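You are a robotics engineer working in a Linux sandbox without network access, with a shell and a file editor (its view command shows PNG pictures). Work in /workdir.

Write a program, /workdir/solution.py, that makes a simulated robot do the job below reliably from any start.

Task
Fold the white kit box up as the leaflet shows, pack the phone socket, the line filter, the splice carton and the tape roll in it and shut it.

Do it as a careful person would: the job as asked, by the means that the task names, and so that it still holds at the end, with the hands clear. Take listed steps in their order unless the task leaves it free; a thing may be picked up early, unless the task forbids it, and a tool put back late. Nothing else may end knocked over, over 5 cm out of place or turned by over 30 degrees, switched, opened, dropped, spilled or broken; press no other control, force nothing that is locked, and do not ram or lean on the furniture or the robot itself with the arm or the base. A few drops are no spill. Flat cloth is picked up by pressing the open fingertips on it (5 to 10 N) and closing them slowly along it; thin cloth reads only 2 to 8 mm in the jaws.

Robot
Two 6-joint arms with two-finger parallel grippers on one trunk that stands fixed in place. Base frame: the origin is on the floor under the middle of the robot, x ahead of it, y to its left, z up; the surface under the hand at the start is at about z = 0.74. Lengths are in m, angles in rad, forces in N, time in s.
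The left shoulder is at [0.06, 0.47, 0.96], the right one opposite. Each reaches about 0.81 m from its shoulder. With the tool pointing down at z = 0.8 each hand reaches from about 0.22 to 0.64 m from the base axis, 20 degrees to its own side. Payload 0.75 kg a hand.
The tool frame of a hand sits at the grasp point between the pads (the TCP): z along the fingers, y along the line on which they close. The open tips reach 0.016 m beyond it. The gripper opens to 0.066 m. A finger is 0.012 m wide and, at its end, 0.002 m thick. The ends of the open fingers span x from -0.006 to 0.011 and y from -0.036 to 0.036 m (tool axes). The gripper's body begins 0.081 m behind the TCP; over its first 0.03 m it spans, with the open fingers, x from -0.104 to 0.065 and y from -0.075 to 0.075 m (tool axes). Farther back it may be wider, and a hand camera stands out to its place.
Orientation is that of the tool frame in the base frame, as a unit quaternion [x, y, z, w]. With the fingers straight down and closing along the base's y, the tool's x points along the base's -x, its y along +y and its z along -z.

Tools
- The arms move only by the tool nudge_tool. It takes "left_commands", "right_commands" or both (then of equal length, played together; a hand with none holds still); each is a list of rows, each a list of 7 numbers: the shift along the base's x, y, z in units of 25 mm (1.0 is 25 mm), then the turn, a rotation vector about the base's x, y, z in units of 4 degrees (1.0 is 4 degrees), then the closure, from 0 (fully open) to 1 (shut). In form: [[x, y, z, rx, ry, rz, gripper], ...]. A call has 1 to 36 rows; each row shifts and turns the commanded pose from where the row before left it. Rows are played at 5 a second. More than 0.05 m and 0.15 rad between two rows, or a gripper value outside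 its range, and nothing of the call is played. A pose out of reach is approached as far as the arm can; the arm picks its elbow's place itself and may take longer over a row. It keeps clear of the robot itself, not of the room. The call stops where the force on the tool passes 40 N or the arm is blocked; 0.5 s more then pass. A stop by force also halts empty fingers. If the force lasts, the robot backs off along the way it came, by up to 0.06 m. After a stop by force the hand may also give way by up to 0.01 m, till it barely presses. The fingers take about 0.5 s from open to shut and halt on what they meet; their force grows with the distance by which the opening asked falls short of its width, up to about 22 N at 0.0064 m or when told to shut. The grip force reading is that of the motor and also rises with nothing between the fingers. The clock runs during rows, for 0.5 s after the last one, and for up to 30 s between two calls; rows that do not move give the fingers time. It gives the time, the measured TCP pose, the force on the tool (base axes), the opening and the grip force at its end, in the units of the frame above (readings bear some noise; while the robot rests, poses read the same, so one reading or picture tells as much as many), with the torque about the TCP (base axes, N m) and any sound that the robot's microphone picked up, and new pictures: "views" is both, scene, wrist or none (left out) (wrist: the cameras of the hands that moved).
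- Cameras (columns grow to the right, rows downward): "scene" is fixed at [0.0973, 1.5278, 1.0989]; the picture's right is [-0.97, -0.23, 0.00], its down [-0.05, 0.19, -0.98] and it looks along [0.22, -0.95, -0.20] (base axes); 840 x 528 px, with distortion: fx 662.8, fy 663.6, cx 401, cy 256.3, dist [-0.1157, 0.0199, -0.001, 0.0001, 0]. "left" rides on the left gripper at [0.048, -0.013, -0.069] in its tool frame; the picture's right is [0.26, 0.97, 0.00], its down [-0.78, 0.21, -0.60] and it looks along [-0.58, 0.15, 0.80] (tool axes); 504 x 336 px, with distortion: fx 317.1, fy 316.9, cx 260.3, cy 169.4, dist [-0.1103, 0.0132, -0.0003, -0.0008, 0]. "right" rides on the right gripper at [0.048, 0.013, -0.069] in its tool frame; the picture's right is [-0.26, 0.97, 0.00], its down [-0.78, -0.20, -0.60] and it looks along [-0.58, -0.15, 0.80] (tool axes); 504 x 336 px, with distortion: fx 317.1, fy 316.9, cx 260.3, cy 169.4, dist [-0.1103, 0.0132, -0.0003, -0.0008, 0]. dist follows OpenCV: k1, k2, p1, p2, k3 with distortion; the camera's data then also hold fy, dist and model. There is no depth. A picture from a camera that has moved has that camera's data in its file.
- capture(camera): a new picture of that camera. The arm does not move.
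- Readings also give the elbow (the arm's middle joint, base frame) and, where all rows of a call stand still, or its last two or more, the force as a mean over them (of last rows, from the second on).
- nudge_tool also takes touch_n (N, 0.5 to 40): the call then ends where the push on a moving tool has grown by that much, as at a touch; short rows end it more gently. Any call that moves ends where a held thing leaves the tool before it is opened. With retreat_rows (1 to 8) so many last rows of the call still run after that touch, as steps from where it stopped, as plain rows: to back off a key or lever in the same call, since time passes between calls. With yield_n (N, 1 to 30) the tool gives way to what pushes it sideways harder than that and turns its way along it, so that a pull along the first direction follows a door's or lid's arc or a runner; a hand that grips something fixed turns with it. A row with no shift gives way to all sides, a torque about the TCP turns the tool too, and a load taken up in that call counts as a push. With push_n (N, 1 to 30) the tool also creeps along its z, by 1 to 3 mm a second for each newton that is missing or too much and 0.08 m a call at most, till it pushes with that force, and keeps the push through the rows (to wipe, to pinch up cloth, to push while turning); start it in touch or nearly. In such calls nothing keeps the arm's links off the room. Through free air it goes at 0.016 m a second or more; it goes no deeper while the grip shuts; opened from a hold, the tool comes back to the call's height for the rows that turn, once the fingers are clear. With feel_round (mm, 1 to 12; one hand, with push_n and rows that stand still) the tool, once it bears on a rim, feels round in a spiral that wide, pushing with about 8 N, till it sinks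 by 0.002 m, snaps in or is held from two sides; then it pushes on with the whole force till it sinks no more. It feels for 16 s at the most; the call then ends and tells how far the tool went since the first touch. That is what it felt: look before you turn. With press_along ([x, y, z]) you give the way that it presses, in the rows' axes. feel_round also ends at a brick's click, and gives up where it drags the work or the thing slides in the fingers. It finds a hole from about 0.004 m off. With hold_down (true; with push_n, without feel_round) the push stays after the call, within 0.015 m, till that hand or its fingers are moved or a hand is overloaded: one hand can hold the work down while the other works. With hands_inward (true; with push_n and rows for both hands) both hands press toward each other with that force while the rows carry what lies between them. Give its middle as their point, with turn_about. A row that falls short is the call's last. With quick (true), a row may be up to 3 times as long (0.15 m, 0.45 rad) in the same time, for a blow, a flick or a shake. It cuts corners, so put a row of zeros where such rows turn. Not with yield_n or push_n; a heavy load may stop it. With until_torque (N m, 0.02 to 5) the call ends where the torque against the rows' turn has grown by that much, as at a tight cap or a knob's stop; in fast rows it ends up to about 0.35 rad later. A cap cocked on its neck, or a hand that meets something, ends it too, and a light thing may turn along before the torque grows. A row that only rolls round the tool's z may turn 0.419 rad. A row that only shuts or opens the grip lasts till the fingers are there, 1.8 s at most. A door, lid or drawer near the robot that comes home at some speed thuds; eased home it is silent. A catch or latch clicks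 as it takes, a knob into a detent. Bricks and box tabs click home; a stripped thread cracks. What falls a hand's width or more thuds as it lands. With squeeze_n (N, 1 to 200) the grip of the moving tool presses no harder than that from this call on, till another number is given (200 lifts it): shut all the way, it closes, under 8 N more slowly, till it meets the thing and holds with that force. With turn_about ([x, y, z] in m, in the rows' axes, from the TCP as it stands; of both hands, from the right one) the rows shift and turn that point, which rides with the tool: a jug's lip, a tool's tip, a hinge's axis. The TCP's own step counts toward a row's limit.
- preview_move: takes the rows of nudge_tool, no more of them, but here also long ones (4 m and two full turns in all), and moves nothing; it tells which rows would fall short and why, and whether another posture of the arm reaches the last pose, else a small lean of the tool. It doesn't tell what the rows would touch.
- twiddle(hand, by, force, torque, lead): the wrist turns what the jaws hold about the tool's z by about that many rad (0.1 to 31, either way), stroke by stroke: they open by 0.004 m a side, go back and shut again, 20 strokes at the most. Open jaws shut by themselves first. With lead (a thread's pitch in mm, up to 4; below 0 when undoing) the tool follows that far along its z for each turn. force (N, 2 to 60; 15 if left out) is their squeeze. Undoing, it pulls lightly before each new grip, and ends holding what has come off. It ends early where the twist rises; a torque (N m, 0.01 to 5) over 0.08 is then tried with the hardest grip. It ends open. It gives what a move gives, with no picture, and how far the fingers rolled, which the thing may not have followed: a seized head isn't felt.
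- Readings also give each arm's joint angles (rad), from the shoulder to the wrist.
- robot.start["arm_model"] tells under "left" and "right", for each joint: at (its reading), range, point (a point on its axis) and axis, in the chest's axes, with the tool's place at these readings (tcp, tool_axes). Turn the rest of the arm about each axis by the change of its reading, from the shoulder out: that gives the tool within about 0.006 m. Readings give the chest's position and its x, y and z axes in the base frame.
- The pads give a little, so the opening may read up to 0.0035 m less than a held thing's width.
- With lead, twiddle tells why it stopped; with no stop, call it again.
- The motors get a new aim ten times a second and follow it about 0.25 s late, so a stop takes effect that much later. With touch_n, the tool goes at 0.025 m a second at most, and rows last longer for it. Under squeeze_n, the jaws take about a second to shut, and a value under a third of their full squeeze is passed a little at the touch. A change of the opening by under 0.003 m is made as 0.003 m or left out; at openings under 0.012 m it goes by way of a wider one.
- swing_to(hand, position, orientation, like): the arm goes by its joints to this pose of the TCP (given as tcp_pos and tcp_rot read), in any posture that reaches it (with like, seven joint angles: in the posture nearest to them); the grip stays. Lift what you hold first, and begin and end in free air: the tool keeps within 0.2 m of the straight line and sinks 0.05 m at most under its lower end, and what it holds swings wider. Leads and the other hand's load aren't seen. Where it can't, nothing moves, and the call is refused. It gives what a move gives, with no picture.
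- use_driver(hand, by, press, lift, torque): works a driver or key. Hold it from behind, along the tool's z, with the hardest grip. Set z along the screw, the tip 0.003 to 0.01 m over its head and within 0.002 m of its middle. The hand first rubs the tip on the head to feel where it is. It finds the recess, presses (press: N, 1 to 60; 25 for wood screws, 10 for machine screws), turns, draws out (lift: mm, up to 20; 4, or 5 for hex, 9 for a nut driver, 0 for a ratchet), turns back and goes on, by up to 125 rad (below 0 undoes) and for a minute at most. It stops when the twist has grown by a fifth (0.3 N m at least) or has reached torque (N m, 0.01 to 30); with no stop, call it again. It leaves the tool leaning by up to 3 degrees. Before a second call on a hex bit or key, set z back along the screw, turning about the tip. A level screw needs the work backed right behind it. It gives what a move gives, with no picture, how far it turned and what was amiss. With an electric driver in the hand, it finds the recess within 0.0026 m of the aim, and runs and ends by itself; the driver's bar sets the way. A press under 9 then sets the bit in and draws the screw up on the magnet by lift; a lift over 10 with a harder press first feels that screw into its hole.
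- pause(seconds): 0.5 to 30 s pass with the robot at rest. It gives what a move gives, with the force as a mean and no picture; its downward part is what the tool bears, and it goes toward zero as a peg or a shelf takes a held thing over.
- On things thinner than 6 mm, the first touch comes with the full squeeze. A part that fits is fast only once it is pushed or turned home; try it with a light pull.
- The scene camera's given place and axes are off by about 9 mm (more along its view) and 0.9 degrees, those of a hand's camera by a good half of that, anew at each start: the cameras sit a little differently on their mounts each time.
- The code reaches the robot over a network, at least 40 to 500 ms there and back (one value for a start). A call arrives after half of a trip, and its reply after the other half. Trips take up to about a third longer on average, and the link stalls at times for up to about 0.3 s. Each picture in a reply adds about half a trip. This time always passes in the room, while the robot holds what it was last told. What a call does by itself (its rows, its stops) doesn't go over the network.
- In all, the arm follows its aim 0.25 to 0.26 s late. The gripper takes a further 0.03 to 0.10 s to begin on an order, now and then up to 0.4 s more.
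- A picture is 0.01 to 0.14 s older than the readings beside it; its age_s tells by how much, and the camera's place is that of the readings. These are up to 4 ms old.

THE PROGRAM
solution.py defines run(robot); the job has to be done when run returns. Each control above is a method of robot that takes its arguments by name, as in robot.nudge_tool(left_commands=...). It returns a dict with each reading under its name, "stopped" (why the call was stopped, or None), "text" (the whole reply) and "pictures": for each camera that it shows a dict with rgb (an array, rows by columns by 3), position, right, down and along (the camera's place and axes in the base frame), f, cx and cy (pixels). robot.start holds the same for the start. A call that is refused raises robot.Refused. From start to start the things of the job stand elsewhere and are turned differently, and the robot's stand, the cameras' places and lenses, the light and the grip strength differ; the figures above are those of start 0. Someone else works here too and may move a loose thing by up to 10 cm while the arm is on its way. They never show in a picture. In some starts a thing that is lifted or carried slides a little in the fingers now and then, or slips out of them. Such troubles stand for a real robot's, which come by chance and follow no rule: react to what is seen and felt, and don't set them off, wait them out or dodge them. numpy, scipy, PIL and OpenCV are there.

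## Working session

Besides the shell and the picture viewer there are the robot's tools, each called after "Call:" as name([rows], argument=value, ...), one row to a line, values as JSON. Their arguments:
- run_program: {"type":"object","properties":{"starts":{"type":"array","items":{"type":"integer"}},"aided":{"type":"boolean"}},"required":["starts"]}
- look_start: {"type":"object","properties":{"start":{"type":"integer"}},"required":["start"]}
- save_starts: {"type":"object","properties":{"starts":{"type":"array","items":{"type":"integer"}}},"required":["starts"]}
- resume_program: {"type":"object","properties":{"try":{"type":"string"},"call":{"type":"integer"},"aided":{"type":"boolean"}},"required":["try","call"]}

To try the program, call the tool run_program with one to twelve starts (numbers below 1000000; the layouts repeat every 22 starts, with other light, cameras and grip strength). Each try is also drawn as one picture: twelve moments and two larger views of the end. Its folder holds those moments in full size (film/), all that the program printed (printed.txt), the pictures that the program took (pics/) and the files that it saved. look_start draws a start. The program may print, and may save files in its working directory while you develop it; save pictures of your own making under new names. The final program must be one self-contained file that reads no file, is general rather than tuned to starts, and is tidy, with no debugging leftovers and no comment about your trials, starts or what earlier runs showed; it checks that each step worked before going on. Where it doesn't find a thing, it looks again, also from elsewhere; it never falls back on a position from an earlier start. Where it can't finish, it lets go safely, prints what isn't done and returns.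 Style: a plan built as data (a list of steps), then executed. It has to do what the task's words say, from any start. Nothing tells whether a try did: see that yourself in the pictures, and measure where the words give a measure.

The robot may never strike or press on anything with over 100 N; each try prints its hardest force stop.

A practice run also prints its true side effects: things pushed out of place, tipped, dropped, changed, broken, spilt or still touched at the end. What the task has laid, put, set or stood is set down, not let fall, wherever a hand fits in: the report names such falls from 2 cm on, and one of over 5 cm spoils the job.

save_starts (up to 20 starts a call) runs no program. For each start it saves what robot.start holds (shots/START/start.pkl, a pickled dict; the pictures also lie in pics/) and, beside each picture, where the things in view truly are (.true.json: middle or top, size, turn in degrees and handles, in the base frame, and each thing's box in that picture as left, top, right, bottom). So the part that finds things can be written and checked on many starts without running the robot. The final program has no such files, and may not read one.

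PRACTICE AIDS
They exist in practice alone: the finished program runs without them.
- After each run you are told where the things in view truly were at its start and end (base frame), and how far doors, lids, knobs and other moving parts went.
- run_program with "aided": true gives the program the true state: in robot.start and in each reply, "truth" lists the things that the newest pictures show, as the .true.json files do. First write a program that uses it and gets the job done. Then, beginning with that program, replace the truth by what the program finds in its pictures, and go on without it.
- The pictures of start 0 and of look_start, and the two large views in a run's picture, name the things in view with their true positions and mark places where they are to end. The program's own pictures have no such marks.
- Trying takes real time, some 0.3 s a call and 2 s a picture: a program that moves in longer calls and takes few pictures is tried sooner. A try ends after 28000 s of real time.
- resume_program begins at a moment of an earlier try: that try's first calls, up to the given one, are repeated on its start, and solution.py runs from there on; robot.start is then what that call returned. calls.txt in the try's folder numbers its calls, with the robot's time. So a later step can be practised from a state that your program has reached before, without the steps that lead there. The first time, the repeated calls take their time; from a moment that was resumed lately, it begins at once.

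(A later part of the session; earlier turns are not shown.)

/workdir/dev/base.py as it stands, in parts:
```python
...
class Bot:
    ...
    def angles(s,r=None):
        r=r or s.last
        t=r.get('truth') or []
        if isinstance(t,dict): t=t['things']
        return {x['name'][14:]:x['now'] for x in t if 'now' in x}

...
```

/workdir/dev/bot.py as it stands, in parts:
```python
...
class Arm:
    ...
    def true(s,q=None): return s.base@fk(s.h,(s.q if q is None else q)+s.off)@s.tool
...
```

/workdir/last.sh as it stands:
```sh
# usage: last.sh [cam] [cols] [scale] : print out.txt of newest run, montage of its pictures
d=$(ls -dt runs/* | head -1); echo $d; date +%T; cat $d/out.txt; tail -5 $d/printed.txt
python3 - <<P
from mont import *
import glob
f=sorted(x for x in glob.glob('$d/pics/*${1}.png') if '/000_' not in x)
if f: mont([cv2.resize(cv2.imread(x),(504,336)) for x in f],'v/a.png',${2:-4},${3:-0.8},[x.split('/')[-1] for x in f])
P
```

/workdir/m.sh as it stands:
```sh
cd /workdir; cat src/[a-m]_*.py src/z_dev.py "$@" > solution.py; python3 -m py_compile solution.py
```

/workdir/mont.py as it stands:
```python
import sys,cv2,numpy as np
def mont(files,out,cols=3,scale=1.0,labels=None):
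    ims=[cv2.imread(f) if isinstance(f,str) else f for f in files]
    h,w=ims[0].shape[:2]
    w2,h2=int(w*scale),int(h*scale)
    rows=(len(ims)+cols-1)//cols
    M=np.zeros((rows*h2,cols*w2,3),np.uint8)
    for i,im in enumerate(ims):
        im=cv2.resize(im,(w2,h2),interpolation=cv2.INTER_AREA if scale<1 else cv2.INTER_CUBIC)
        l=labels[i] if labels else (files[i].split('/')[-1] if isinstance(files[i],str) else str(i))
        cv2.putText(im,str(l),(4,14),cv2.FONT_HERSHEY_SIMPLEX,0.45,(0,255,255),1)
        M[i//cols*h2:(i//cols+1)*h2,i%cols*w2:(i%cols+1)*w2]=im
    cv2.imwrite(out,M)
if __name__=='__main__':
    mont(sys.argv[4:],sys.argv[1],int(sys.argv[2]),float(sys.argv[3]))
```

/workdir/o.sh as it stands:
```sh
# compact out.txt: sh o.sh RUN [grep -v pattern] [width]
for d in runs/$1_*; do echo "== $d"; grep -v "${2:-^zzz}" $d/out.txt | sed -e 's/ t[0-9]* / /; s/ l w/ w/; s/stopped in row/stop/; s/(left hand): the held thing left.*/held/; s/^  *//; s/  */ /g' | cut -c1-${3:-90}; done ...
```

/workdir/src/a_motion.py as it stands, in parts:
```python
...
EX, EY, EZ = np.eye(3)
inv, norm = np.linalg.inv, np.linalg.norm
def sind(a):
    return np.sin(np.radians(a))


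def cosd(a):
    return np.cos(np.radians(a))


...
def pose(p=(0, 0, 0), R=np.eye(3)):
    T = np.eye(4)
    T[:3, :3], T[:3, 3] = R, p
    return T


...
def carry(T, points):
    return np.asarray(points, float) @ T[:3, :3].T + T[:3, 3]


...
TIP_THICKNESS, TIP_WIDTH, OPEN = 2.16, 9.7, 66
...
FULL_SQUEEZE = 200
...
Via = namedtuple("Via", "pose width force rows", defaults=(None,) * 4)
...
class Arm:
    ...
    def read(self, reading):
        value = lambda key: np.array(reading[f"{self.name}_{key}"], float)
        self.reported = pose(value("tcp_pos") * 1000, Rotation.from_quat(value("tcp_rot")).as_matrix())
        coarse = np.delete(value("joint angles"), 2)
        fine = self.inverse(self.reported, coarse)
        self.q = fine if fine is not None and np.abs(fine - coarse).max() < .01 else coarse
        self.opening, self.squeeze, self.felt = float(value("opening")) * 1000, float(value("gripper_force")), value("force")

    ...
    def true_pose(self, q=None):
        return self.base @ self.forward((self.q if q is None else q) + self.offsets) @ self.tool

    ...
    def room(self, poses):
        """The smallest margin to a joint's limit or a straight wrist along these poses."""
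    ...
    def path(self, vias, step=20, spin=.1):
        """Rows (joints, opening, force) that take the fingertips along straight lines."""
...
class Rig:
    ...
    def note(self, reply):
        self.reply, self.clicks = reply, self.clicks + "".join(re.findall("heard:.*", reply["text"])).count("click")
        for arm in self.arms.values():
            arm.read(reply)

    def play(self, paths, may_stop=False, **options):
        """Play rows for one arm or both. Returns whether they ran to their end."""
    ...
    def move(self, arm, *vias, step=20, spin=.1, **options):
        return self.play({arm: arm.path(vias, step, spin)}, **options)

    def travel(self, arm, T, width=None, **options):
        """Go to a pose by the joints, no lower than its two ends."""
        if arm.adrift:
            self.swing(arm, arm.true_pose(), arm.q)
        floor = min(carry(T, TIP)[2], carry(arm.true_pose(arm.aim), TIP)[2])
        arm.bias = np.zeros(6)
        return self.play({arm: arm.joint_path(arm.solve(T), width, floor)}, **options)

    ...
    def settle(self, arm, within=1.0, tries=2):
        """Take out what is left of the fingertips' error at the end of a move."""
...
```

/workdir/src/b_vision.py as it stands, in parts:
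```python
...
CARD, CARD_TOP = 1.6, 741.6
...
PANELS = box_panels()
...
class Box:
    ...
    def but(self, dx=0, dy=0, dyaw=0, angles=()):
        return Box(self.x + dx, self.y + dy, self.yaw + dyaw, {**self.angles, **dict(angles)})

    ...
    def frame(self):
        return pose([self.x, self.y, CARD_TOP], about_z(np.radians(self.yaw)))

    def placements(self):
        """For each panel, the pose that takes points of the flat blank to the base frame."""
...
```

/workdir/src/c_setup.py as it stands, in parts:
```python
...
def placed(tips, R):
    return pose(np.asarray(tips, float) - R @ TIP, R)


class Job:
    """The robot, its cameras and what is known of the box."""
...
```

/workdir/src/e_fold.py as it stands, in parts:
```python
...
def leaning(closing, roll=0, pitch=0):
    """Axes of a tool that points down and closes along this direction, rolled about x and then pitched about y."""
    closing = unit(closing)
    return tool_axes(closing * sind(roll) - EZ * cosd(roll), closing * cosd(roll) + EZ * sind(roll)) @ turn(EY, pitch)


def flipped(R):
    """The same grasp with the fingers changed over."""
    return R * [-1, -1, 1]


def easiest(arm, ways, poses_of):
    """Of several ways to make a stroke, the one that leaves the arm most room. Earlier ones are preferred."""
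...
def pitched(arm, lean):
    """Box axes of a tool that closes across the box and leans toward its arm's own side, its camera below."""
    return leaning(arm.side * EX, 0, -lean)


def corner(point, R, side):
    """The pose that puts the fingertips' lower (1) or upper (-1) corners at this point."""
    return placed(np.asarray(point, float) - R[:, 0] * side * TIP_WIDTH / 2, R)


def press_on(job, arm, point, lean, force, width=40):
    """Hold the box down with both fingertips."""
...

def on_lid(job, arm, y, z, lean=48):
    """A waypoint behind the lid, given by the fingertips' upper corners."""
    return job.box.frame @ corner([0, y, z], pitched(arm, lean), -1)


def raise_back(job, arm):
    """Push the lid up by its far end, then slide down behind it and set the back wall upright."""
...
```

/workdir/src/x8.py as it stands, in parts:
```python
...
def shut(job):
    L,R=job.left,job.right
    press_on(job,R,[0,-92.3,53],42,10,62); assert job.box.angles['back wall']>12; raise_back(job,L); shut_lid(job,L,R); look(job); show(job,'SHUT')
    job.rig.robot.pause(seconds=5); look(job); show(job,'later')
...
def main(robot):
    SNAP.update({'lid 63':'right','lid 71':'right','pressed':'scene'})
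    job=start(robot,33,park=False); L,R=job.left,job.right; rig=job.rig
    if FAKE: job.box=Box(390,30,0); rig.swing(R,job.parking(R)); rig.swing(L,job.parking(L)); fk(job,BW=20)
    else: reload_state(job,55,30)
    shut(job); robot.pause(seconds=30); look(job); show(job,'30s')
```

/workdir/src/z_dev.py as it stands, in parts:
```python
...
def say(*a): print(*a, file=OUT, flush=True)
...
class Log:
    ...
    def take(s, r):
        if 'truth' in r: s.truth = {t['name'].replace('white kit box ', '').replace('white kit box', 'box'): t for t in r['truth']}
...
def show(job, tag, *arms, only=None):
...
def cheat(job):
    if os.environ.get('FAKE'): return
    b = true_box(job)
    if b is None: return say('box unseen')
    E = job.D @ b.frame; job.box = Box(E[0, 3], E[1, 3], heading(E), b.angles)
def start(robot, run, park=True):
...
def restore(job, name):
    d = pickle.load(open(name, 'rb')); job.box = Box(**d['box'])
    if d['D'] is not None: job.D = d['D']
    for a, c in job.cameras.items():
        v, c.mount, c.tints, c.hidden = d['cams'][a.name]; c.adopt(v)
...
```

```bash
cd /workdir && python3 - <<'E'
s=open('src/e_fold.py').read()
i=s.index('def on_lid(')
s=s[:i]+'''def on_outside(box, panel, along, lid, flap=0):
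    """A point on the lid's or the flap's outer face (box axes) when the back wall stands, and the face's inward normal."""
    T = inv(box.frame) @ box.but(angles={"back wall": 90, "lid": lid, "lid flap": flap}).placements()[panel]
    return carry(T, [0, PANELS[panel].hinge + along, -CARD]), T[:3, 2]


def shut_lid(job, arm, helper):
    """One hand raises the lid, lowers it with one finger and backs the box with the other. The helper tucks the flap in."""
    rig, box, R = job.rig, job.box, pitched(helper, 45)
    rest = box.angles["back wall"] + .78 * box.angles["lid"]
    arc = lambda radius, angle: ([0, 94.6 + radius * cosd(angle), radius * sind(angle)], 48, 4)
    on_lid = lambda along, lid, roll, width: (on_outside(box, "lid", along, lid)[0], roll, width)

    def hooked(lid):
        point = on_outside(box, "lid", 62, lid)[0]
        return point, np.degrees(np.arctan2(point[2] - 43, 96.2 - point[1])), 95.2 - point[1] if False else np.hypot(point[2] - 43, 96.2 - point[1]) - 1

    def behind(way, point, roll, width):
        hand = leaning(-EY, roll, way[0])
        tips = np.array(point) - hand[:, 1] * (width / 2 + 1) + EZ * abs(sind(way[0])) * TIP_WIDTH / 2
        return Via(box.frame @ placed(tips, flipped(hand) if way[1] else hand), min(width, OPEN))

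    def on_flap(along, lid, flap):
        point, normal = on_outside(box, "lid flap", along, lid, flap)
        return box.frame @ corner(point, R, np.clip(10 * R[:, 0] @ normal, -1, 1))
    raising = [arc(300, rest + 12), arc(275, rest - 8), arc(215, rest - 7),
               *[arc(np.interp(a, [20, 84], [208, 188]), a) for a in np.linspace(rest, 85, 8)], ([0, 104, 88], 48, 10), ([0, 96, 60], 48, 20)]
    lowering = [on_lid(8, 4, 48, 24), on_lid(24, 17, 48, 40), on_lid(28, 32, 46, 54), on_lid(34, 46, 44, 64), on_lid(48, 54, 42, 66), hooked(61), hooked(70)]
    ways = [(pitch, flip) for pitch in (0, 12, -12, 20, -20) for flip in (False, True)]
    way = easiest(arm, ways, lambda way: [behind(way, *point).pose for point in raising + lowering + [hooked(92)]])
    say('  way', way, round(arm.room([behind(way, *point).pose for point in raising + lowering + [hooked(92)]]), 2))
    backing = lambda dy, dz=0: box.frame @ corner([0, -96.1 + dy, 38 + dz], R, -1)
    rig.travel(helper, backing(-25, 60), 56, squeeze_n=FULL_SQUEEZE)
    rig.move(helper, backing(-15), backing(0), Via())
    rig.travel(arm, behind(way, *raising[0]).pose, 4, squeeze_n=FULL_SQUEEZE)
    rig.move(arm, *[behind(way, *point) for point in raising[1:-2]])
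    show(job, '  lid up', arm, helper)
    rig.move(arm, *[behind(way, *point) for point in raising[-2:]], step=14)
    show(job, '  back up', arm, helper)
    rig.move(arm, *[behind(way, *point) for point in lowering[:4]], step=7)
    show(job, '  lid 46', arm, helper)
    rig.move(arm, *[behind(way, *point) for point in lowering[4:]], Via(), step=7)
    rig.settle(arm)
    show(job, '  lid 70', arm, helper)
    inward = box.frame[:3, 1] * 2
    rig.move(helper, backing(-38, 10), backing(-40, 70), on_flap(31, 70, 42), on_flap(31, 70, 55))
    pushing = helper.path([Via(on_flap(30, 70, angle), force=inward, rows=2) for angle in (70, 85, 100, 115)] + [Via(rows=2)])
    rig.play({helper: pushing, arm: arm.path([Via(force=-inward, rows=4)])})
    show(job, '  lid tucked', arm, helper)
    rig.play({arm: arm.path([behind(way, *hooked(81))._replace(rows=6), Via(rows=2)]), helper: helper.path([Via(on_flap(24, 78, 110), rows=6)])})
    show(job, '  lid 80', arm, helper)
    T = helper.true_pose(helper.aim)
    rig.play({helper: helper.path([Via(pose([0, -15, 6]) @ T, force=EZ * 0, rows=2), pose([0, -80, 60]) @ T]), arm: arm.path([Via(force=EZ * 0, rows=2)])})
    show(job, '  left', arm)
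    rig.move(arm, behind(way, *hooked(91))._replace(rows=5), Via(force=-EZ * 4, rows=2), Via(rows=3))
    show(job, '  pressed', arm)
    T = arm.true_pose(arm.aim)
    rig.move(arm, Via(pose([0, 6, 5]) @ T, force=EZ * 0, rows=2), pose([0, 12, 120]) @ T)
'''
s=s.replace("95.2 - point[1] if False else ","")
open('src/e_fold.py','w').write(s)
s=open('src/x8.py').read()
s=s.replace("press_on(job,R,[0,-92.3,53],42,10,62); assert job.box.angles['back wall']>12; raise_back(job,L); ","")
s=s.replace("SNAP.update({'lid 63':'right','lid 71':'right','pressed':'scene'})","SNAP.update({'lid':'scene','back up':'scene','pressed':'scene'})")
open('src/x8.py','w').write(s)
E
sh m.sh src/x8.py && python3 fake.py 14 | cut -c1-150
```

```text
  way (0, True) 0.51
  lid up c7 t20 l[0,113,185] w4.0 g22 F1 r[0,-100,35] w56.0 g22 F1 | 0.0,0.0,0.0 BW20
  back up c9 t23 l[0,103,52] w20.0 g22 F1 r[0,-100,35] w56.0 g22 F1 | 0.0,0.0,0.0 BW20
  lid 46 c11 t25 l[0,94,53] w64.0 g22 F1 r[0,-100,35] w56.0 g22 F1 | 0.0,0.0,0.0 BW20
  lid 70 c13 t27 l[0,67,58] w65.8 g22 F1 r[0,-100,35] w56.0 g22 F1 | 0.0,0.0,0.0 BW20
  lid tucked c16 t32 l[0,67,58] w65.8 g22 F1 r[0,-78,80] w56.0 g22 F1 | 0.0,0.0,0.0 BW20
  lid 80 c18 t35 l[0,65,52] w64.5 g22 F1 r[0,-84,62] w56.0 g22 F1 | 0.0,0.0,0.0 BW20
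  left c19 t37 l[0,65,52] w64.5 g22 F1 | 0.0,0.0,0.0 BW20
  pressed c21 t40 l[0,65,47] w63.1 g22 F1 | 0.0,0.0,0.0 BW20
SHUT c23 t42 | 0.0,0.0,0.0 BW20
later c25 t42 | 0.0,0.0,0.0 BW20
30s c27 t42 | 0.0,0.0,0.0 BW20
real 0 sim None
```

Call:
resume_program(try="055_start14", call=475, aided=true)

```text
start 14: the program ran to its end; ended at 1073 s after 27 calls; force stops 0; side effects: none; picture: runs/057_start14/film.png
truly, at the start (base frame, m): white kit box middle [0.421, 0.092, 0.741], turned 6.0 degrees; phone socket middle [0.322, -0.235, 0.752], turned -99.0 degrees; white kit box inside top [0.421, 0.093, 0.742], turned 6.0 degrees; line filter middle [0.441, -0.206, 0.751], turned -88.0 degrees; splice carton middle [0.549, -0.219, 0.752], turned -80.0 degrees; tape roll middle [0.652, -0.23, 0.749], turned -173.0 degrees; white kit box inner wall middle [0.44, -0.084, 0.741], turned to -0.0 degrees (shut 90.0, open 0.0); white kit box left side middle [0.304, 0.079, 0.741], turned to 0.0 degrees (shut 90.0, open 0.0); white kit box wall top middle [0.437, -0.057, 0.741], turned to -0.0 degrees (shut 90.0, open 0.0); white kit box left front ear middle [0.318, -0.041, 0.741], turned to -0.0 degrees (shut 90.0, open 0.0); white kit box front wall middle [0.434, -0.028, 0.741], turned to -0.0 degrees (shut 90.0, open 0.0); white kit box left back ear middle [0.292, 0.199, 0.741], turned to 0.0 degrees (shut 90.0, open 0.0); white kit box back wall middle [0.408, 0.212, 0.741], turned to -0.0 degrees (shut 90.0, open 0.0); white kit box right front ear middle [0.55, -0.017, 0.741], turned to -0.0 degrees (shut 90.0, open 0.0); white kit box left lid wing middle [0.287, 0.32, 0.741], turned to 0.0 degrees (shut 90.0, open 0.0); white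 kit box right side middle [0.537, 0.104, 0.741], turned to 0.0 degrees (shut 90.0, open 0.0)
truly, at the end (base frame, m): white kit box middle [0.394, 0.036, 0.741], turned 0.0 degrees; phone socket middle [0.322, -0.235, 0.752], turned -99.0 degrees; line filter middle [0.441, -0.206, 0.751], turned -88.0 degrees; splice carton middle [0.549, -0.219, 0.752], turned -80.0 degrees; tape roll middle [0.652, -0.23, 0.749], turned -173.0 degrees; white kit box wall top middle [0.395, -0.057, 0.793], turned to 87.4 degrees (shut 90.0, open 0.0); white kit box front wall middle [0.395, -0.059, 0.767], turned to 89.5 degrees (shut 90.0, open 0.0); white kit box inner wall middle [0.395, -0.054, 0.768], turned to 91.8 degrees (shut 90.0, open 0.0); white kit box lid flap middle [0.395, -0.051, 0.765], turned to 85.8 degrees (shut 90.0, open 0.0); white kit box lid middle [0.394, 0.041, 0.79], turned to 94.1 degrees (shut 90.0, open 0.0); white kit box back wall middle [0.394, 0.131, 0.767], turned to 87.8 degrees (shut 90.0, open 0.0); white kit box right back ear middle [0.456, 0.128, 0.766], turned to 89.5 degrees (shut 90.0, open 0.0); white kit box left lid wing middle [0.307, 0.038, 0.769], turned to 89.4 degrees (shut 90.0, open 0.0); white kit box right side middle [0.485, 0.036, 0.767], turned to 91.3 degrees (shut 90.0, open 0.0); white kit box left side middle [0.304, 0.035, 0.767], turned to 91.1 degrees (shut 90.0, open 0.0); kit box leaflet middle [0.816, 0.081, 0.873], turned -87.0 degrees
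truly, parts that move: white kit box inner wall turns from 90 (shut) to 0 (open) degrees: -0 at the start, -0 to 91.8 on the way, 91.8 at the end; white kit box left side turns from 90 (shut) to 0 (open) degrees: 0 at the start, 0 to 91.2 on the way, 91.1 at the end; white kit box wall top turns from 90 (shut) to 0 (open) degrees: -0 at the start, -0 to 87.4 on the way, 87.4 at the end; white kit box left front ear turns from 90 (shut) to 0 (open) degrees: -0 at the start, -0 to -0 on the way, -0 at the end; white kit box front wall turns from 90 (shut) to 0 (open) degrees: -0 at the start, -0 to 89.5 on the way, 89.5 at the end; white kit box left back ear turns from 90 (shut) to 0 (open) degrees: 0 at the start, 0 to 107.3 on the way, 89.5 at the end; white kit box back wall turns from 90 (shut) to 0 (open) degrees: -0 at the start, -0 to 90.9 on the way, 87.8 at the end; white kit box right front ear turns from 90 (shut) to 0 (open) degrees: -0 at the start, -0 to -0 on the way, -0 at the end
```

```bash
cd /workdir && sh o.sh 057 'held c\|way\|~\|\^\|File' 170; sh last.sh scene 4 0.9 >/dev/null
```

```text
== runs/057_start14
lid up c5 l[0,114,185] w3.4 g0 F8 r[2,-99,35] w56.3 g0 F6 | 1.9,-4.8,0.0 z22 tilt13 LS91 RS91 LBE90 RBE91 FW90 WT87 IW92 BW90 LID8 LW89 FL61
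back up c7 l[4,108,51] w19.5 g0 F11 r[2,-99,34] w56.3 g0 F7 | 1.7,-5.6,0.3 z22 tilt13 LS91 RS91 LBE90 RBE91 FW90 WT87 IW92 BW90 LID6 LW89 FL60
lid 46 c9 l[12,111,50] w62.8 g0 F13 r[9,-108,32] w56.4 g0 F7 | 10.4,-12.2,-0.6 z27 tilt9 LS91 RS91 LBE107 RBE107 FW90 WT87 IW92 BW91 LID24 LW89 FL60
lid 70 c13 l[-2,66,57] w66.0 g0 F11 r[3,-101,32] w56.3 g0 F4 | 3.7,-6.7,-0.3 z21 tilt13 LS91 RS91 LBE92 RBE92 FW90 WT87 BW90 LID82 LW89 FL60
lid tucked c16 l[0,64,56] w66.0 g0 F7 r[1,-79,80] w56.3 g0 F11 | 2.9,-5.0,-0.6 LS91 RS91 LBE90 RBE90 FW90 WT87 BW86 LID75 LW89 FL122
lid 80 c18 l[1,62,52] w65.9 g0 F12 r[0,-86,61] w56.3 g0 F3 | 3.5,-4.9,-0.5 LS91 RS91 LBE90 RBE90 FW90 WT87 BW88 LID82 LW89 FL125
left c19 l[0,62,50] w66.0 g0 F6 | 2.9,-4.8,-0.5 LS91 RS91 LBE90 RBE90 FW90 WT87 BW87 LID85 LW89 FL92
pressed c21 l[-1,64,45] w63.1 g1 F10 | 2.7,-3.6,-0.3 LS91 RS91 LBE90 RBE90 FW90 WT87 IW92 BW89 LID93 LW89 FL87
SHUT c23 | -0.0,0.0,0.0 LS91 RS91 LBE90 RBE90 FW90 WT87 IW92 BW88 LID94 LW89 FL86
later c25 | -0.0,0.0,0.0 LS91 RS91 LBE90 RBE90 FW90 WT87 IW92 BW88 LID94 LW89 FL86
30s c27 | -0.0,0.0,0.0 LS91 RS91 LBE90 RBE90 FW90 WT87 IW92 BW88 LID94 LW89 FL86
real 112 sim None
14:02:59
```

```bash
cd /workdir && python3 - <<'E'
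from mont import *
import glob
f=sorted(x for x in glob.glob('runs/057_start14/pics/*scene.png') if '/000_' not in x)
print(f)
mont([cv2.resize(cv2.imread(x)[60:400,250:650],None,fx=1.2,fy=1.2) for x in f[:8]],'v/a.png',4,1,[x.split('/')[-1] for x in f])
E
```

```text
['runs/057_start14/pics/538_scene.png', 'runs/057_start14/pics/543_scene.png', 'runs/057_start14/pics/545_scene.png', 'runs/057_start14/pics/547_scene.png', 'runs/057_start14/pics/551_scene.png', 'runs/057_start14/pics/554_scene.png', 'runs/057_start14/pics/556_scene.png', 'runs/057_start14/pics/559_scene.png', 'runs/057_start14/pics/561_scene.png', 'runs/057_start14/pics/563_scene.png', 'runs/057_start14/pics/565_scene.png']
```

View /workdir/v/a.png

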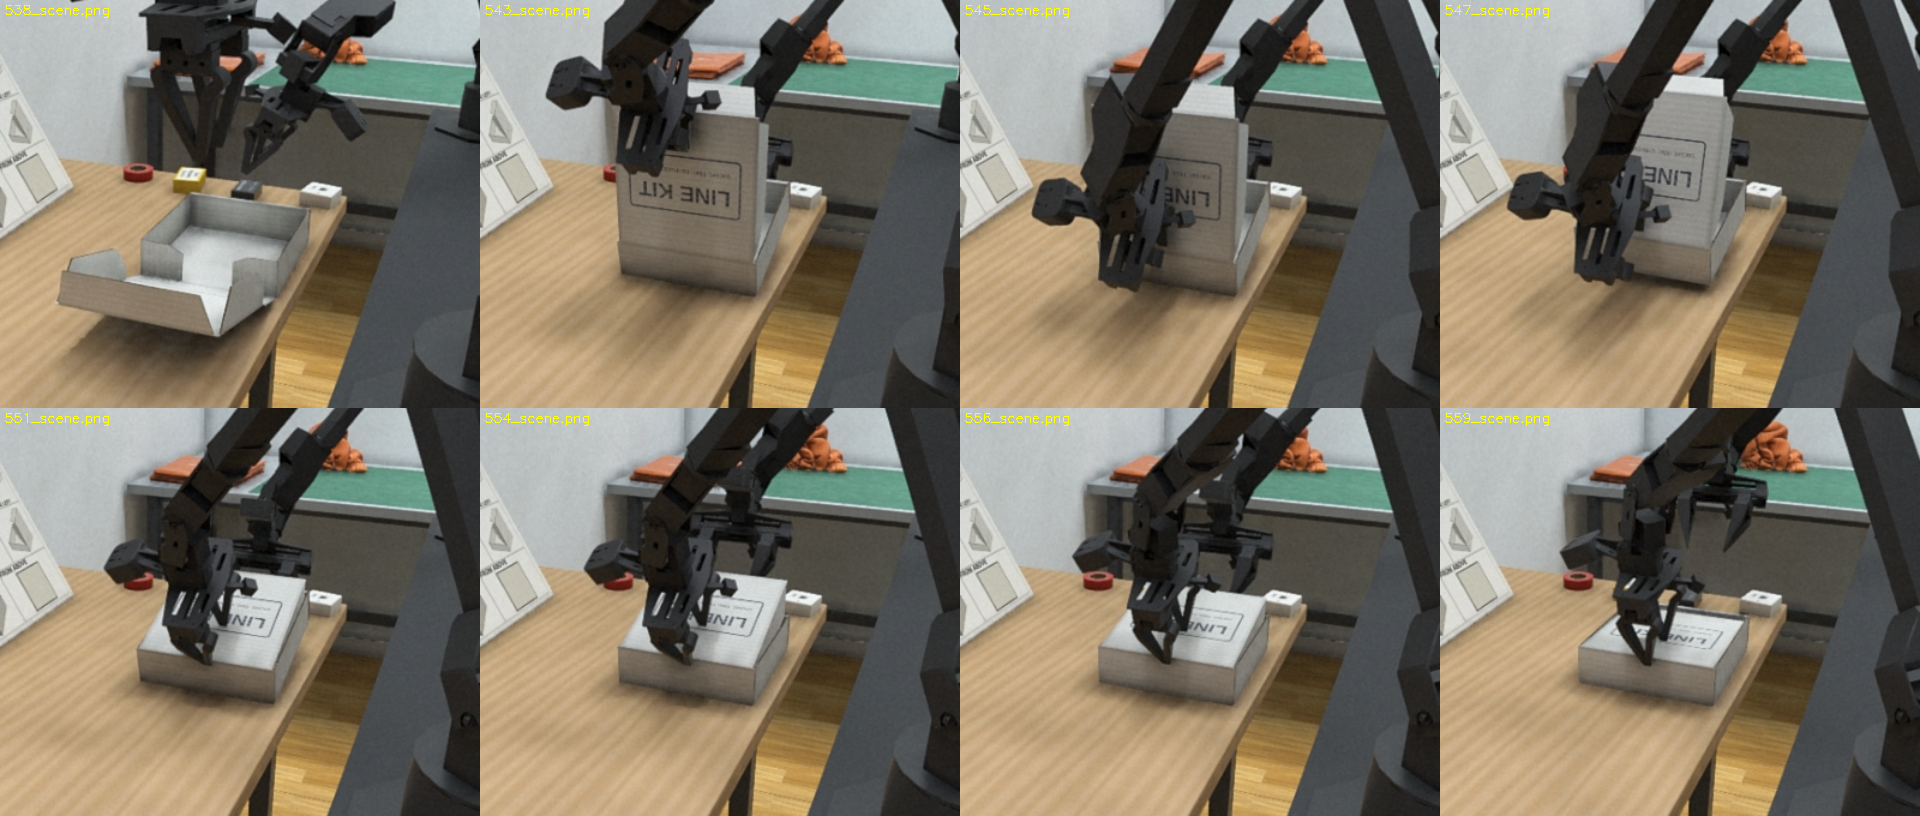

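```bash
cd /workdir; cat rp.py | head -40; python3 - <<'E'
import pickle,numpy as np,cv2
from mont import *
L=pickle.load(open('runs/038_start4/log.pkl','rb'))
P=[(i,h,p['rgb']) for i,(n,k,r) in enumerate(L) for h,p in (r.get('pictures') or {}).items() if h!='scene' and i>0]
print(len(L),len(P))
S=P[::3][:12]
mont([cv2.cvtColor(np.asarray(p[2]),cv2.COLOR_RGB2BGR) for p in S],'v/a.png',4,.9,[f'{p[0]}{p[1]}' for p in S])
E
```

```text
# replay a run's log through the current solution.py (must be the same code): exec'd by analysis scripts
import sys,pickle,os
def replay(d,hook,src='/workdir/solution.py'):
    log=pickle.load(open(d+'/log.pkl','rb')); os.environ['START']=d.split('start')[1]; os.chdir('/tmp'); G={}; exec(compile(open(src).read(),src,'exec'),G)
    class R:
        start=log[0][2]; Refused=type('Refused',(Exception,),{}); i=0
        def __getattr__(s,n):
            def f(**k):
                s.i+=1; assert log[s.i][0]==n,(s.i,n,log[s.i][0]); return dict(log[s.i][2])
            return f
    hook(G); G['run'](R()); os.chdir('/workdir')
298 31
```

View /workdir/v/a.png

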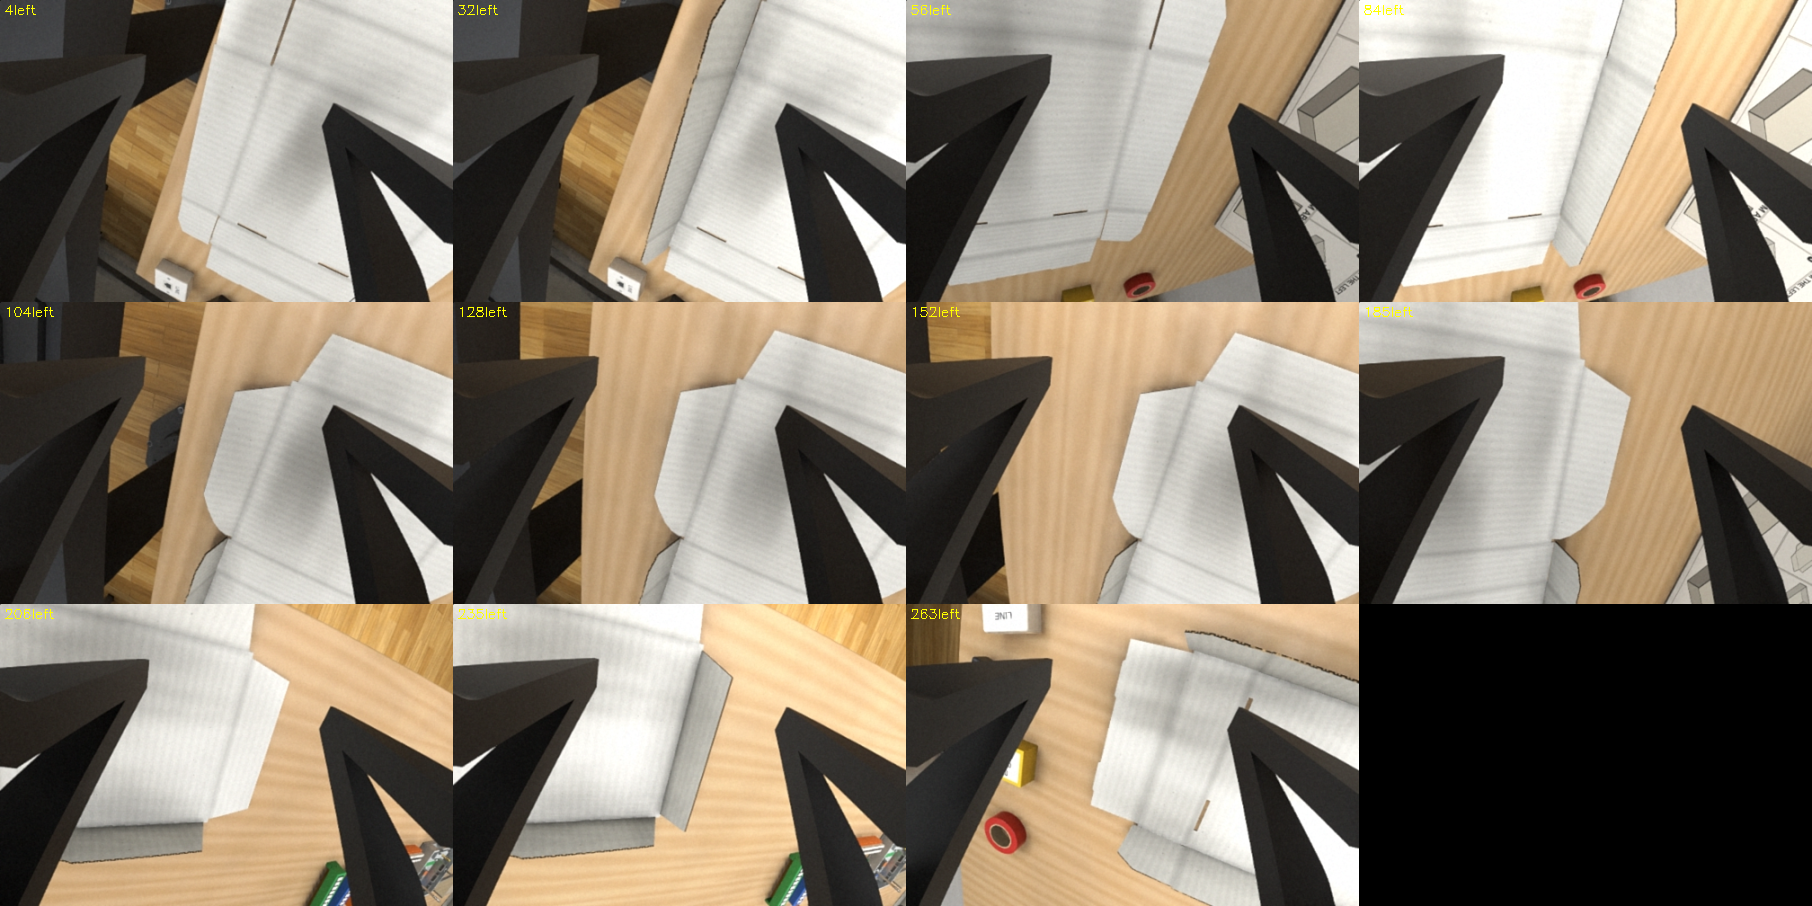

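```bash
cd /workdir && cat lay.py | head -40; python3 - <<'E'
import json,numpy as np,glob
for s in range(22):
    T={}
    for f in glob.glob(f'shots/{s}/pics/*.true.json'):
        t=json.load(open(f)); t=t['things'] if isinstance(t,dict) else t
        for x in t: T[x['name']]=x
    b=T['white kit box']; o=f"{s:2d} box {b['centre'][0]*1000:.0f},{b['centre'][1]*1000:.0f},{b['yaw']:.0f} |"
    for n in('phone socket','line filter','splice carton','tape roll'):
        if n not in T: o+=' ?'; continue
        c=np.array(T[n]['centre'][:2])*1000; o+=f" {n[:2]}({c[0]:.0f},{c[1]:.0f},{T[n]['yaw']:.0f}) R{np.hypot(c[0]-60,c[1]+470):.0f}"+(f"L{np.hypot(c[0]-60,c[1]-470):.0f}" if c[1]>-110 else '')
    print(o, [k for k in T if not k.startswith('white') and k not in('phone socket','line filter','splice carton','tape roll','kit box leaflet')] if s<3 else '')
print(T['splice carton'],T['tape roll'],T['line filter'])
E
```

```text
import json,pickle,glob
exec(open('src/a_motion.py').read()+open('src/b_vision.py').read())
from mont import mont
ims=[]
for s in range(22):
    d=pickle.load(open(f'shots/{s}/start.pkl','rb')); T={}
    for f in glob.glob(f'shots/{s}/pics/*.true.json'):
        t=json.load(open(f)); t=t['things'] if isinstance(t,dict) else t
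        T.update({x['name']:x for x in t})
    p=Picture(d['pictures']['scene'],Arm('left',d))
    k=4.; ys=np.arange(800,-450,-k); xs=np.arange(950,50,-k); G=np.stack([*np.meshgrid(xs,ys,indexing='ij'),np.full((len(xs),len(ys)),740.)],-1)
    px=p.project(G); im=cv2.remap(p.rgb[...,::-1].copy(),px.astype(np.float32),None,cv2.INTER_LINEAR)
    P=lambda q:np.int32(np.c_[(800-q[:,1])/k,(950-q[:,0])/k])
    b=T['white kit box']; B=Box(b['centre'][0]*1000,b['centre'][1]*1000,b['yaw'])
    for n,U in B.placements().items(): cv2.polylines(im,[P(carry(U,np.c_[PANELS[n].outline,np.zeros(len(PANELS[n].outline))]))],True,(255,0,0),1)
    for n in('phone socket','line filter','splice carton','tape roll'):
        if n in T: cv2.circle(im,tuple(map(int,P(np.array([T[n]['centre']])*1000)[0])),8,(0,255,0),1)
    for y in(470,-470): cv2.circle(im,tuple(map(int,P(np.array([[60,y]]))[0])),150,(0,0,255),1)
    ims.append(im)
mont(ims,'v/a.png',5,1,list(range(22)))
 0 box 441,353,50 | ph(381,15,-127) R582L557 li(464,-51,79) R582L659 sp(352,113,-99) R652L461 ta(558,56,-12) R724L648 []
 1 box 350,159,11 | ph(456,-96,-75) R545L691 li(557,-15,107) R674L694 sp(310,-120,74) R430 ta(549,-149,-177) R585 []
 2 box 411,174,37 | ph(328,-153,-175) R415 li(454,-99,161) R541L692 sp(603,-187,-37) R612 ta(553,-97,-158) R618L751 []
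 3 box 480,17,5 | ph(362,-230,-29) R386 li(440,-242,-89) R443 sp(613,-266,-68) R589 ta(515,-204,107) R527 
 4 box 393,123,7 | ph(303,-153,-78) R399 li(388,-164,77) R449 sp(464,-142,-90) R520 ta(576,-137,-141) R614 
 5 box 453,145,34 | ph(323,-104,-93) R451L631 li(395,-134,-83) R474 sp(553,-151,166) R587 ta(647,-81,-137) R704L805 
 6 box 453,129,18 | ph(299,-130,124) R416 li(373,-137,-89) R457 sp(460,-155,2) R509 ta(632,-130,70) R665 
 7 box 514,222,-15 | ph(405,-55,-1) R540L628 li(351,26,-33) R575L531 sp(514,-51,-98) R618L691 ta(598,-104,145) R651L787 
 8 box 468,290,-3 | ph(363,-11,-46) R550L568 li(476,-36,80) R601L655 sp(377,-99,-19) R488L651 ta(560,-2,-177) R685L688 
 9 box 454,86,3 | ph(317,-180,90) R387 li(400,-197,-24) R436 sp(520,-182,-10) R543 ta(672,-186,-132) R675 
10 box 467,276,-24 | ph(385,-71,0) R515L631 li(298,17,160) R542L512 sp(576,-58,-45) R660L738 ta(487,-157,110) R529 
11 box 419,178,7 | ph(296,-93,-42) R445L610 li(399,-159,-90) R460 sp(618,-147,-51) R645 ta(528,-165,165) R559 
12 box 486,170,23 | ph(322,-118,-173) R439 li(399,-183,178) R444 sp(417,-117,1) R502 ta(598,-177,-122) R613 
13 box 472,229,21 | ph(477,-42,-12) R598L660 li(307,66,-18) R590L474 sp(310,-24,123) R511L554 ta(606,-35,-33) R698L744 
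14 box 421,92,6 | ph(322,-235,-99) R352 li(441,-206,-88) R464 sp(549,-219,-80) R550 ta(652,-230,-173) R639 
15 box 464,47,-17 | ph(365,-187,-84) R416 li(441,-154,-117) R495 sp(525,-158,58) R560 ta(680,-133,25) R706 
16 box 352,80,5 | ph(306,-151,6) R403 li(616,94,-132) R792L671 sp(478,-124,129) R543 ta(663,-128,175) R693 
17 box 370,104,-16 | ph(334,-176,-156) R402 li(653,-176,-7) R662 sp(448,-132,-95) R515 ta(522,-146,-77) R564 
18 box 473,211,17 | ph(353,-100,-70) R472L641 li(438,-88,-114) R537L674 sp(629,-182,64) R638 ta(538,-61,113) R629L714 
19 box 472,221,-17 | ph(289,-123,-84) R416 li(345,-39,-6) R517L583 sp(446,-91,-35) R541L681 ta(636,-105,55) R682L814 
20 box 377,114,20 | ph(330,-223,110) R366 li(624,-271,91) R598 sp(492,-256,21) R482 ta(578,-119,158) R626 
21 box 435,16,-16 | ph(378,-263,-141) R379 li(631,-226,150) R621 sp(480,-278,-98) R462 ta(644,-137,-65) R672 
{'name': 'splice carton', 'centre': [0.48, -0.278, 0.752], 'size': [0.07, 0.045, 0.025], 'yaw': -98.0, 'tilt': 0, 'foot_top_z': [0.74, 0.765]} {'name': 'tape roll', 'centre': [0.644, -0.137, 0.749], 'size': [0.054, 0.054, 0.019], 'yaw': -65.0, 'tilt': 0, 'foot_top_z': [0.74, 0.759], 'box': [81, 212, 119, 246]} {'name': 'line filter', 'centre': [0.631, -0.226, 0.751], 'size': [0.06, 0.04, 0.022], 'yaw': 150.0, 'tilt': 0, 'foot_top_z': [0.74, 0.762]}
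```

```bash
cd /workdir && python3 lay.py
```

```text
(no output)
```

View /workdir/v/a.png

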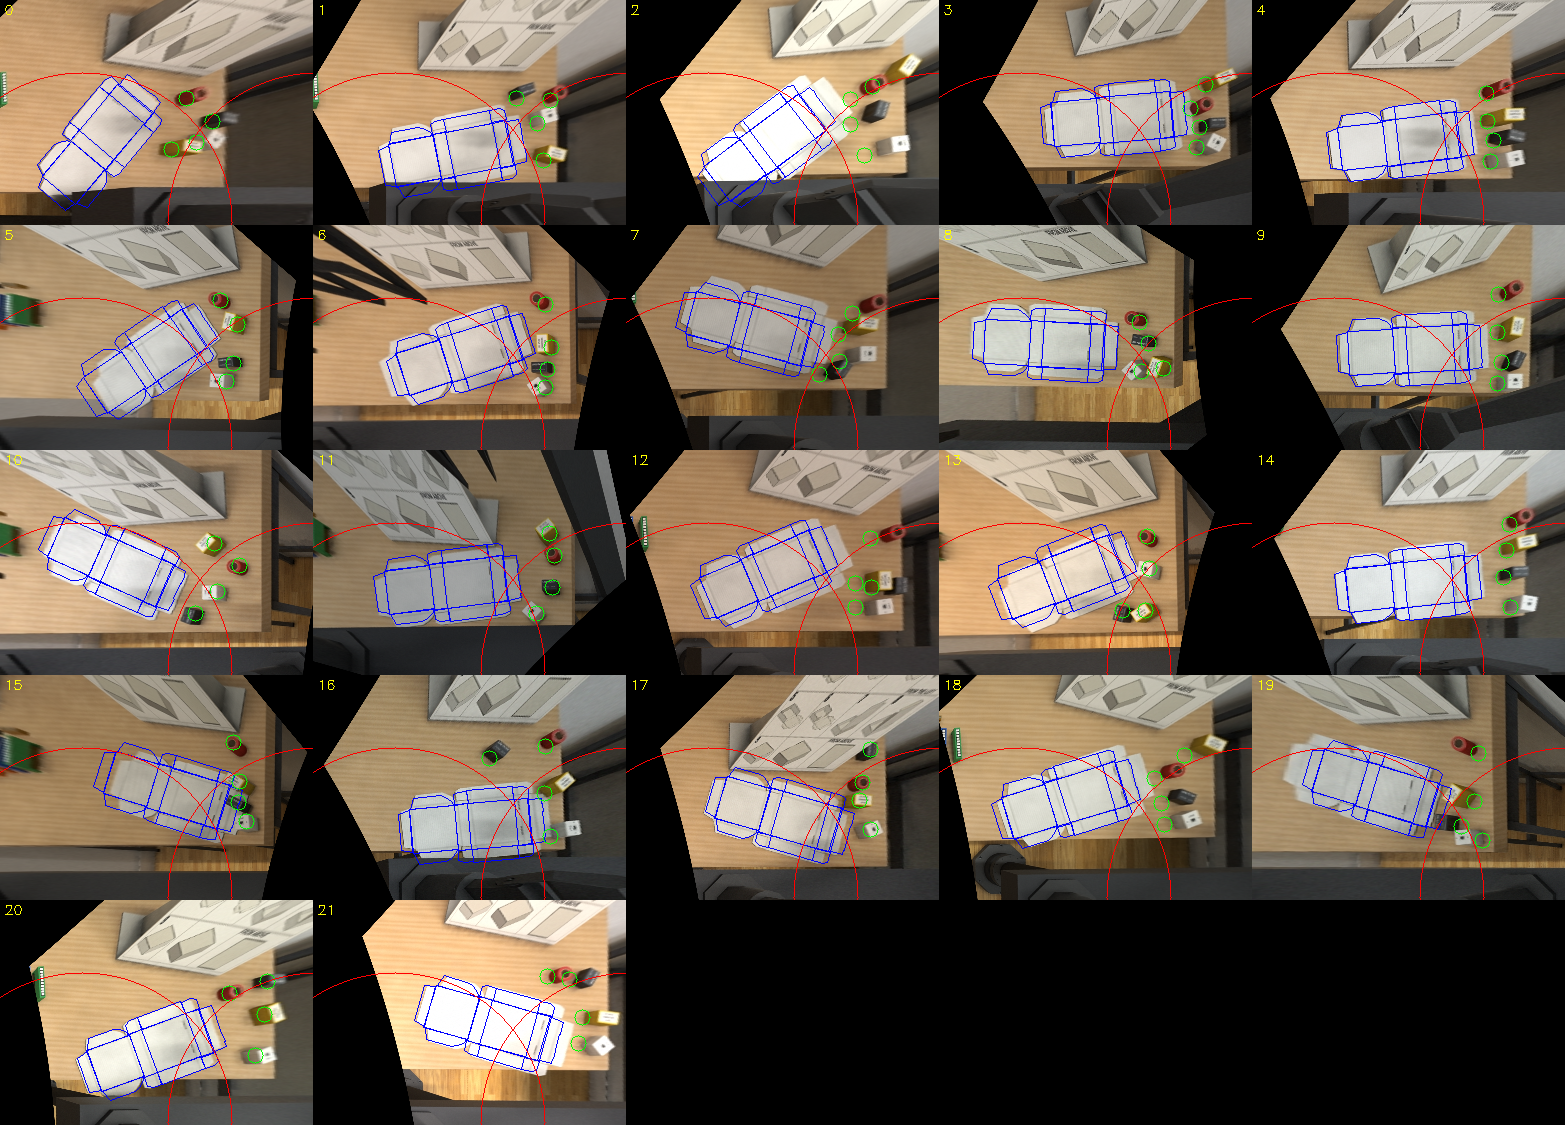

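```bash
cd /workdir
cat > ds.py <<'E'
# dataset of wrist pictures with truth from runs' logs
import pickle,glob,os,sys
os.chdir('/tmp'); exec(''.join(open(f).read() for f in sorted(glob.glob('/workdir/src/[a-m]_*.py')))+open('/workdir/src/z_dev.py').read()); os.chdir('/workdir')
def dataset(d,cal=None,lo=1):
    L=pickle.load(open(d+'/log.pkl','rb')); s=int(d.split('start')[1]); st=dict(L[0][2])
    if not {'left','right'}<=set(st['pictures']): st['pictures']=pickle.load(open(f'/workdir/shots/{s%22}/start.pkl','rb'))['pictures']
    class R: start=st; truth={}
    job=Job(R); restore(job,cal or (d+'/cal.pkl' if os.path.exists(d+'/cal.pkl') else f'runs/033_start{s}/cal.pkl'))
    for i,(n,k,r) in enumerate(L):
        if 'left_tcp_pos' in r: job.rig.note(dict(r))
        if 'truth' in r:
            Log.take(R,r)
            try: cheat(job)
            except Exception as e: pass
        for h,p in (r.get('pictures') or {}).items():
            if h!='scene' and i>=lo:
                job.rig.reply=dict(pictures={h:p}); yield i,job,job.cameras[job.rig.arms[h]].take(),job.box,dict(R.truth)
E
python3 - <<'E'
exec(open('ds.py').read())
import collections
for d in sorted(glob.glob('runs/03[4-9]_*')+glob.glob('runs/04*')+glob.glob('runs/05*')):
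    try: L=pickle.load(open(d+'/log.pkl','rb'))
    except Exception as e: continue
    print(d,dict(collections.Counter(h for n,k,r in L[1:] for h in (r.get('pictures') or {}) if h!='scene')),end='; ')
E
```

```text
runs/034_start14 {}; runs/034_start4 {}; runs/034_start6 {}; runs/035_start14 {}; runs/035_start4 {}; runs/035_start6 {}; runs/036_start14 {}; runs/036_start4 {}; runs/036_start6 {}; runs/037_start14 {}; runs/037_start4 {}; runs/037_start9 {}; runs/038_start14 {'left': 36}; runs/038_start4 {'left': 31}; runs/038_start9 {'left': 10}; runs/039_start14 {}; runs/040_start14 {}; runs/040_start9 {}; runs/041_start14 {'left': 8}; runs/042_start14 {'left': 7}; runs/043_start14 {}; runs/044_start14 {'left': 6}; runs/045_start14 {}; runs/046_start14 {'left': 5}; runs/047_start14 {'left': 5}; runs/048_start14 {'left': 5}; runs/049_start14 {'left': 1}; runs/050_start14 {'left': 1}; runs/051_start14 {}; runs/052_start14 {}; runs/053_start14 {}; runs/054_start14 {}; runs/055_start14 {'right': 1}; runs/056_start14 {'right': 2}; runs/057_start14 {}; 
```

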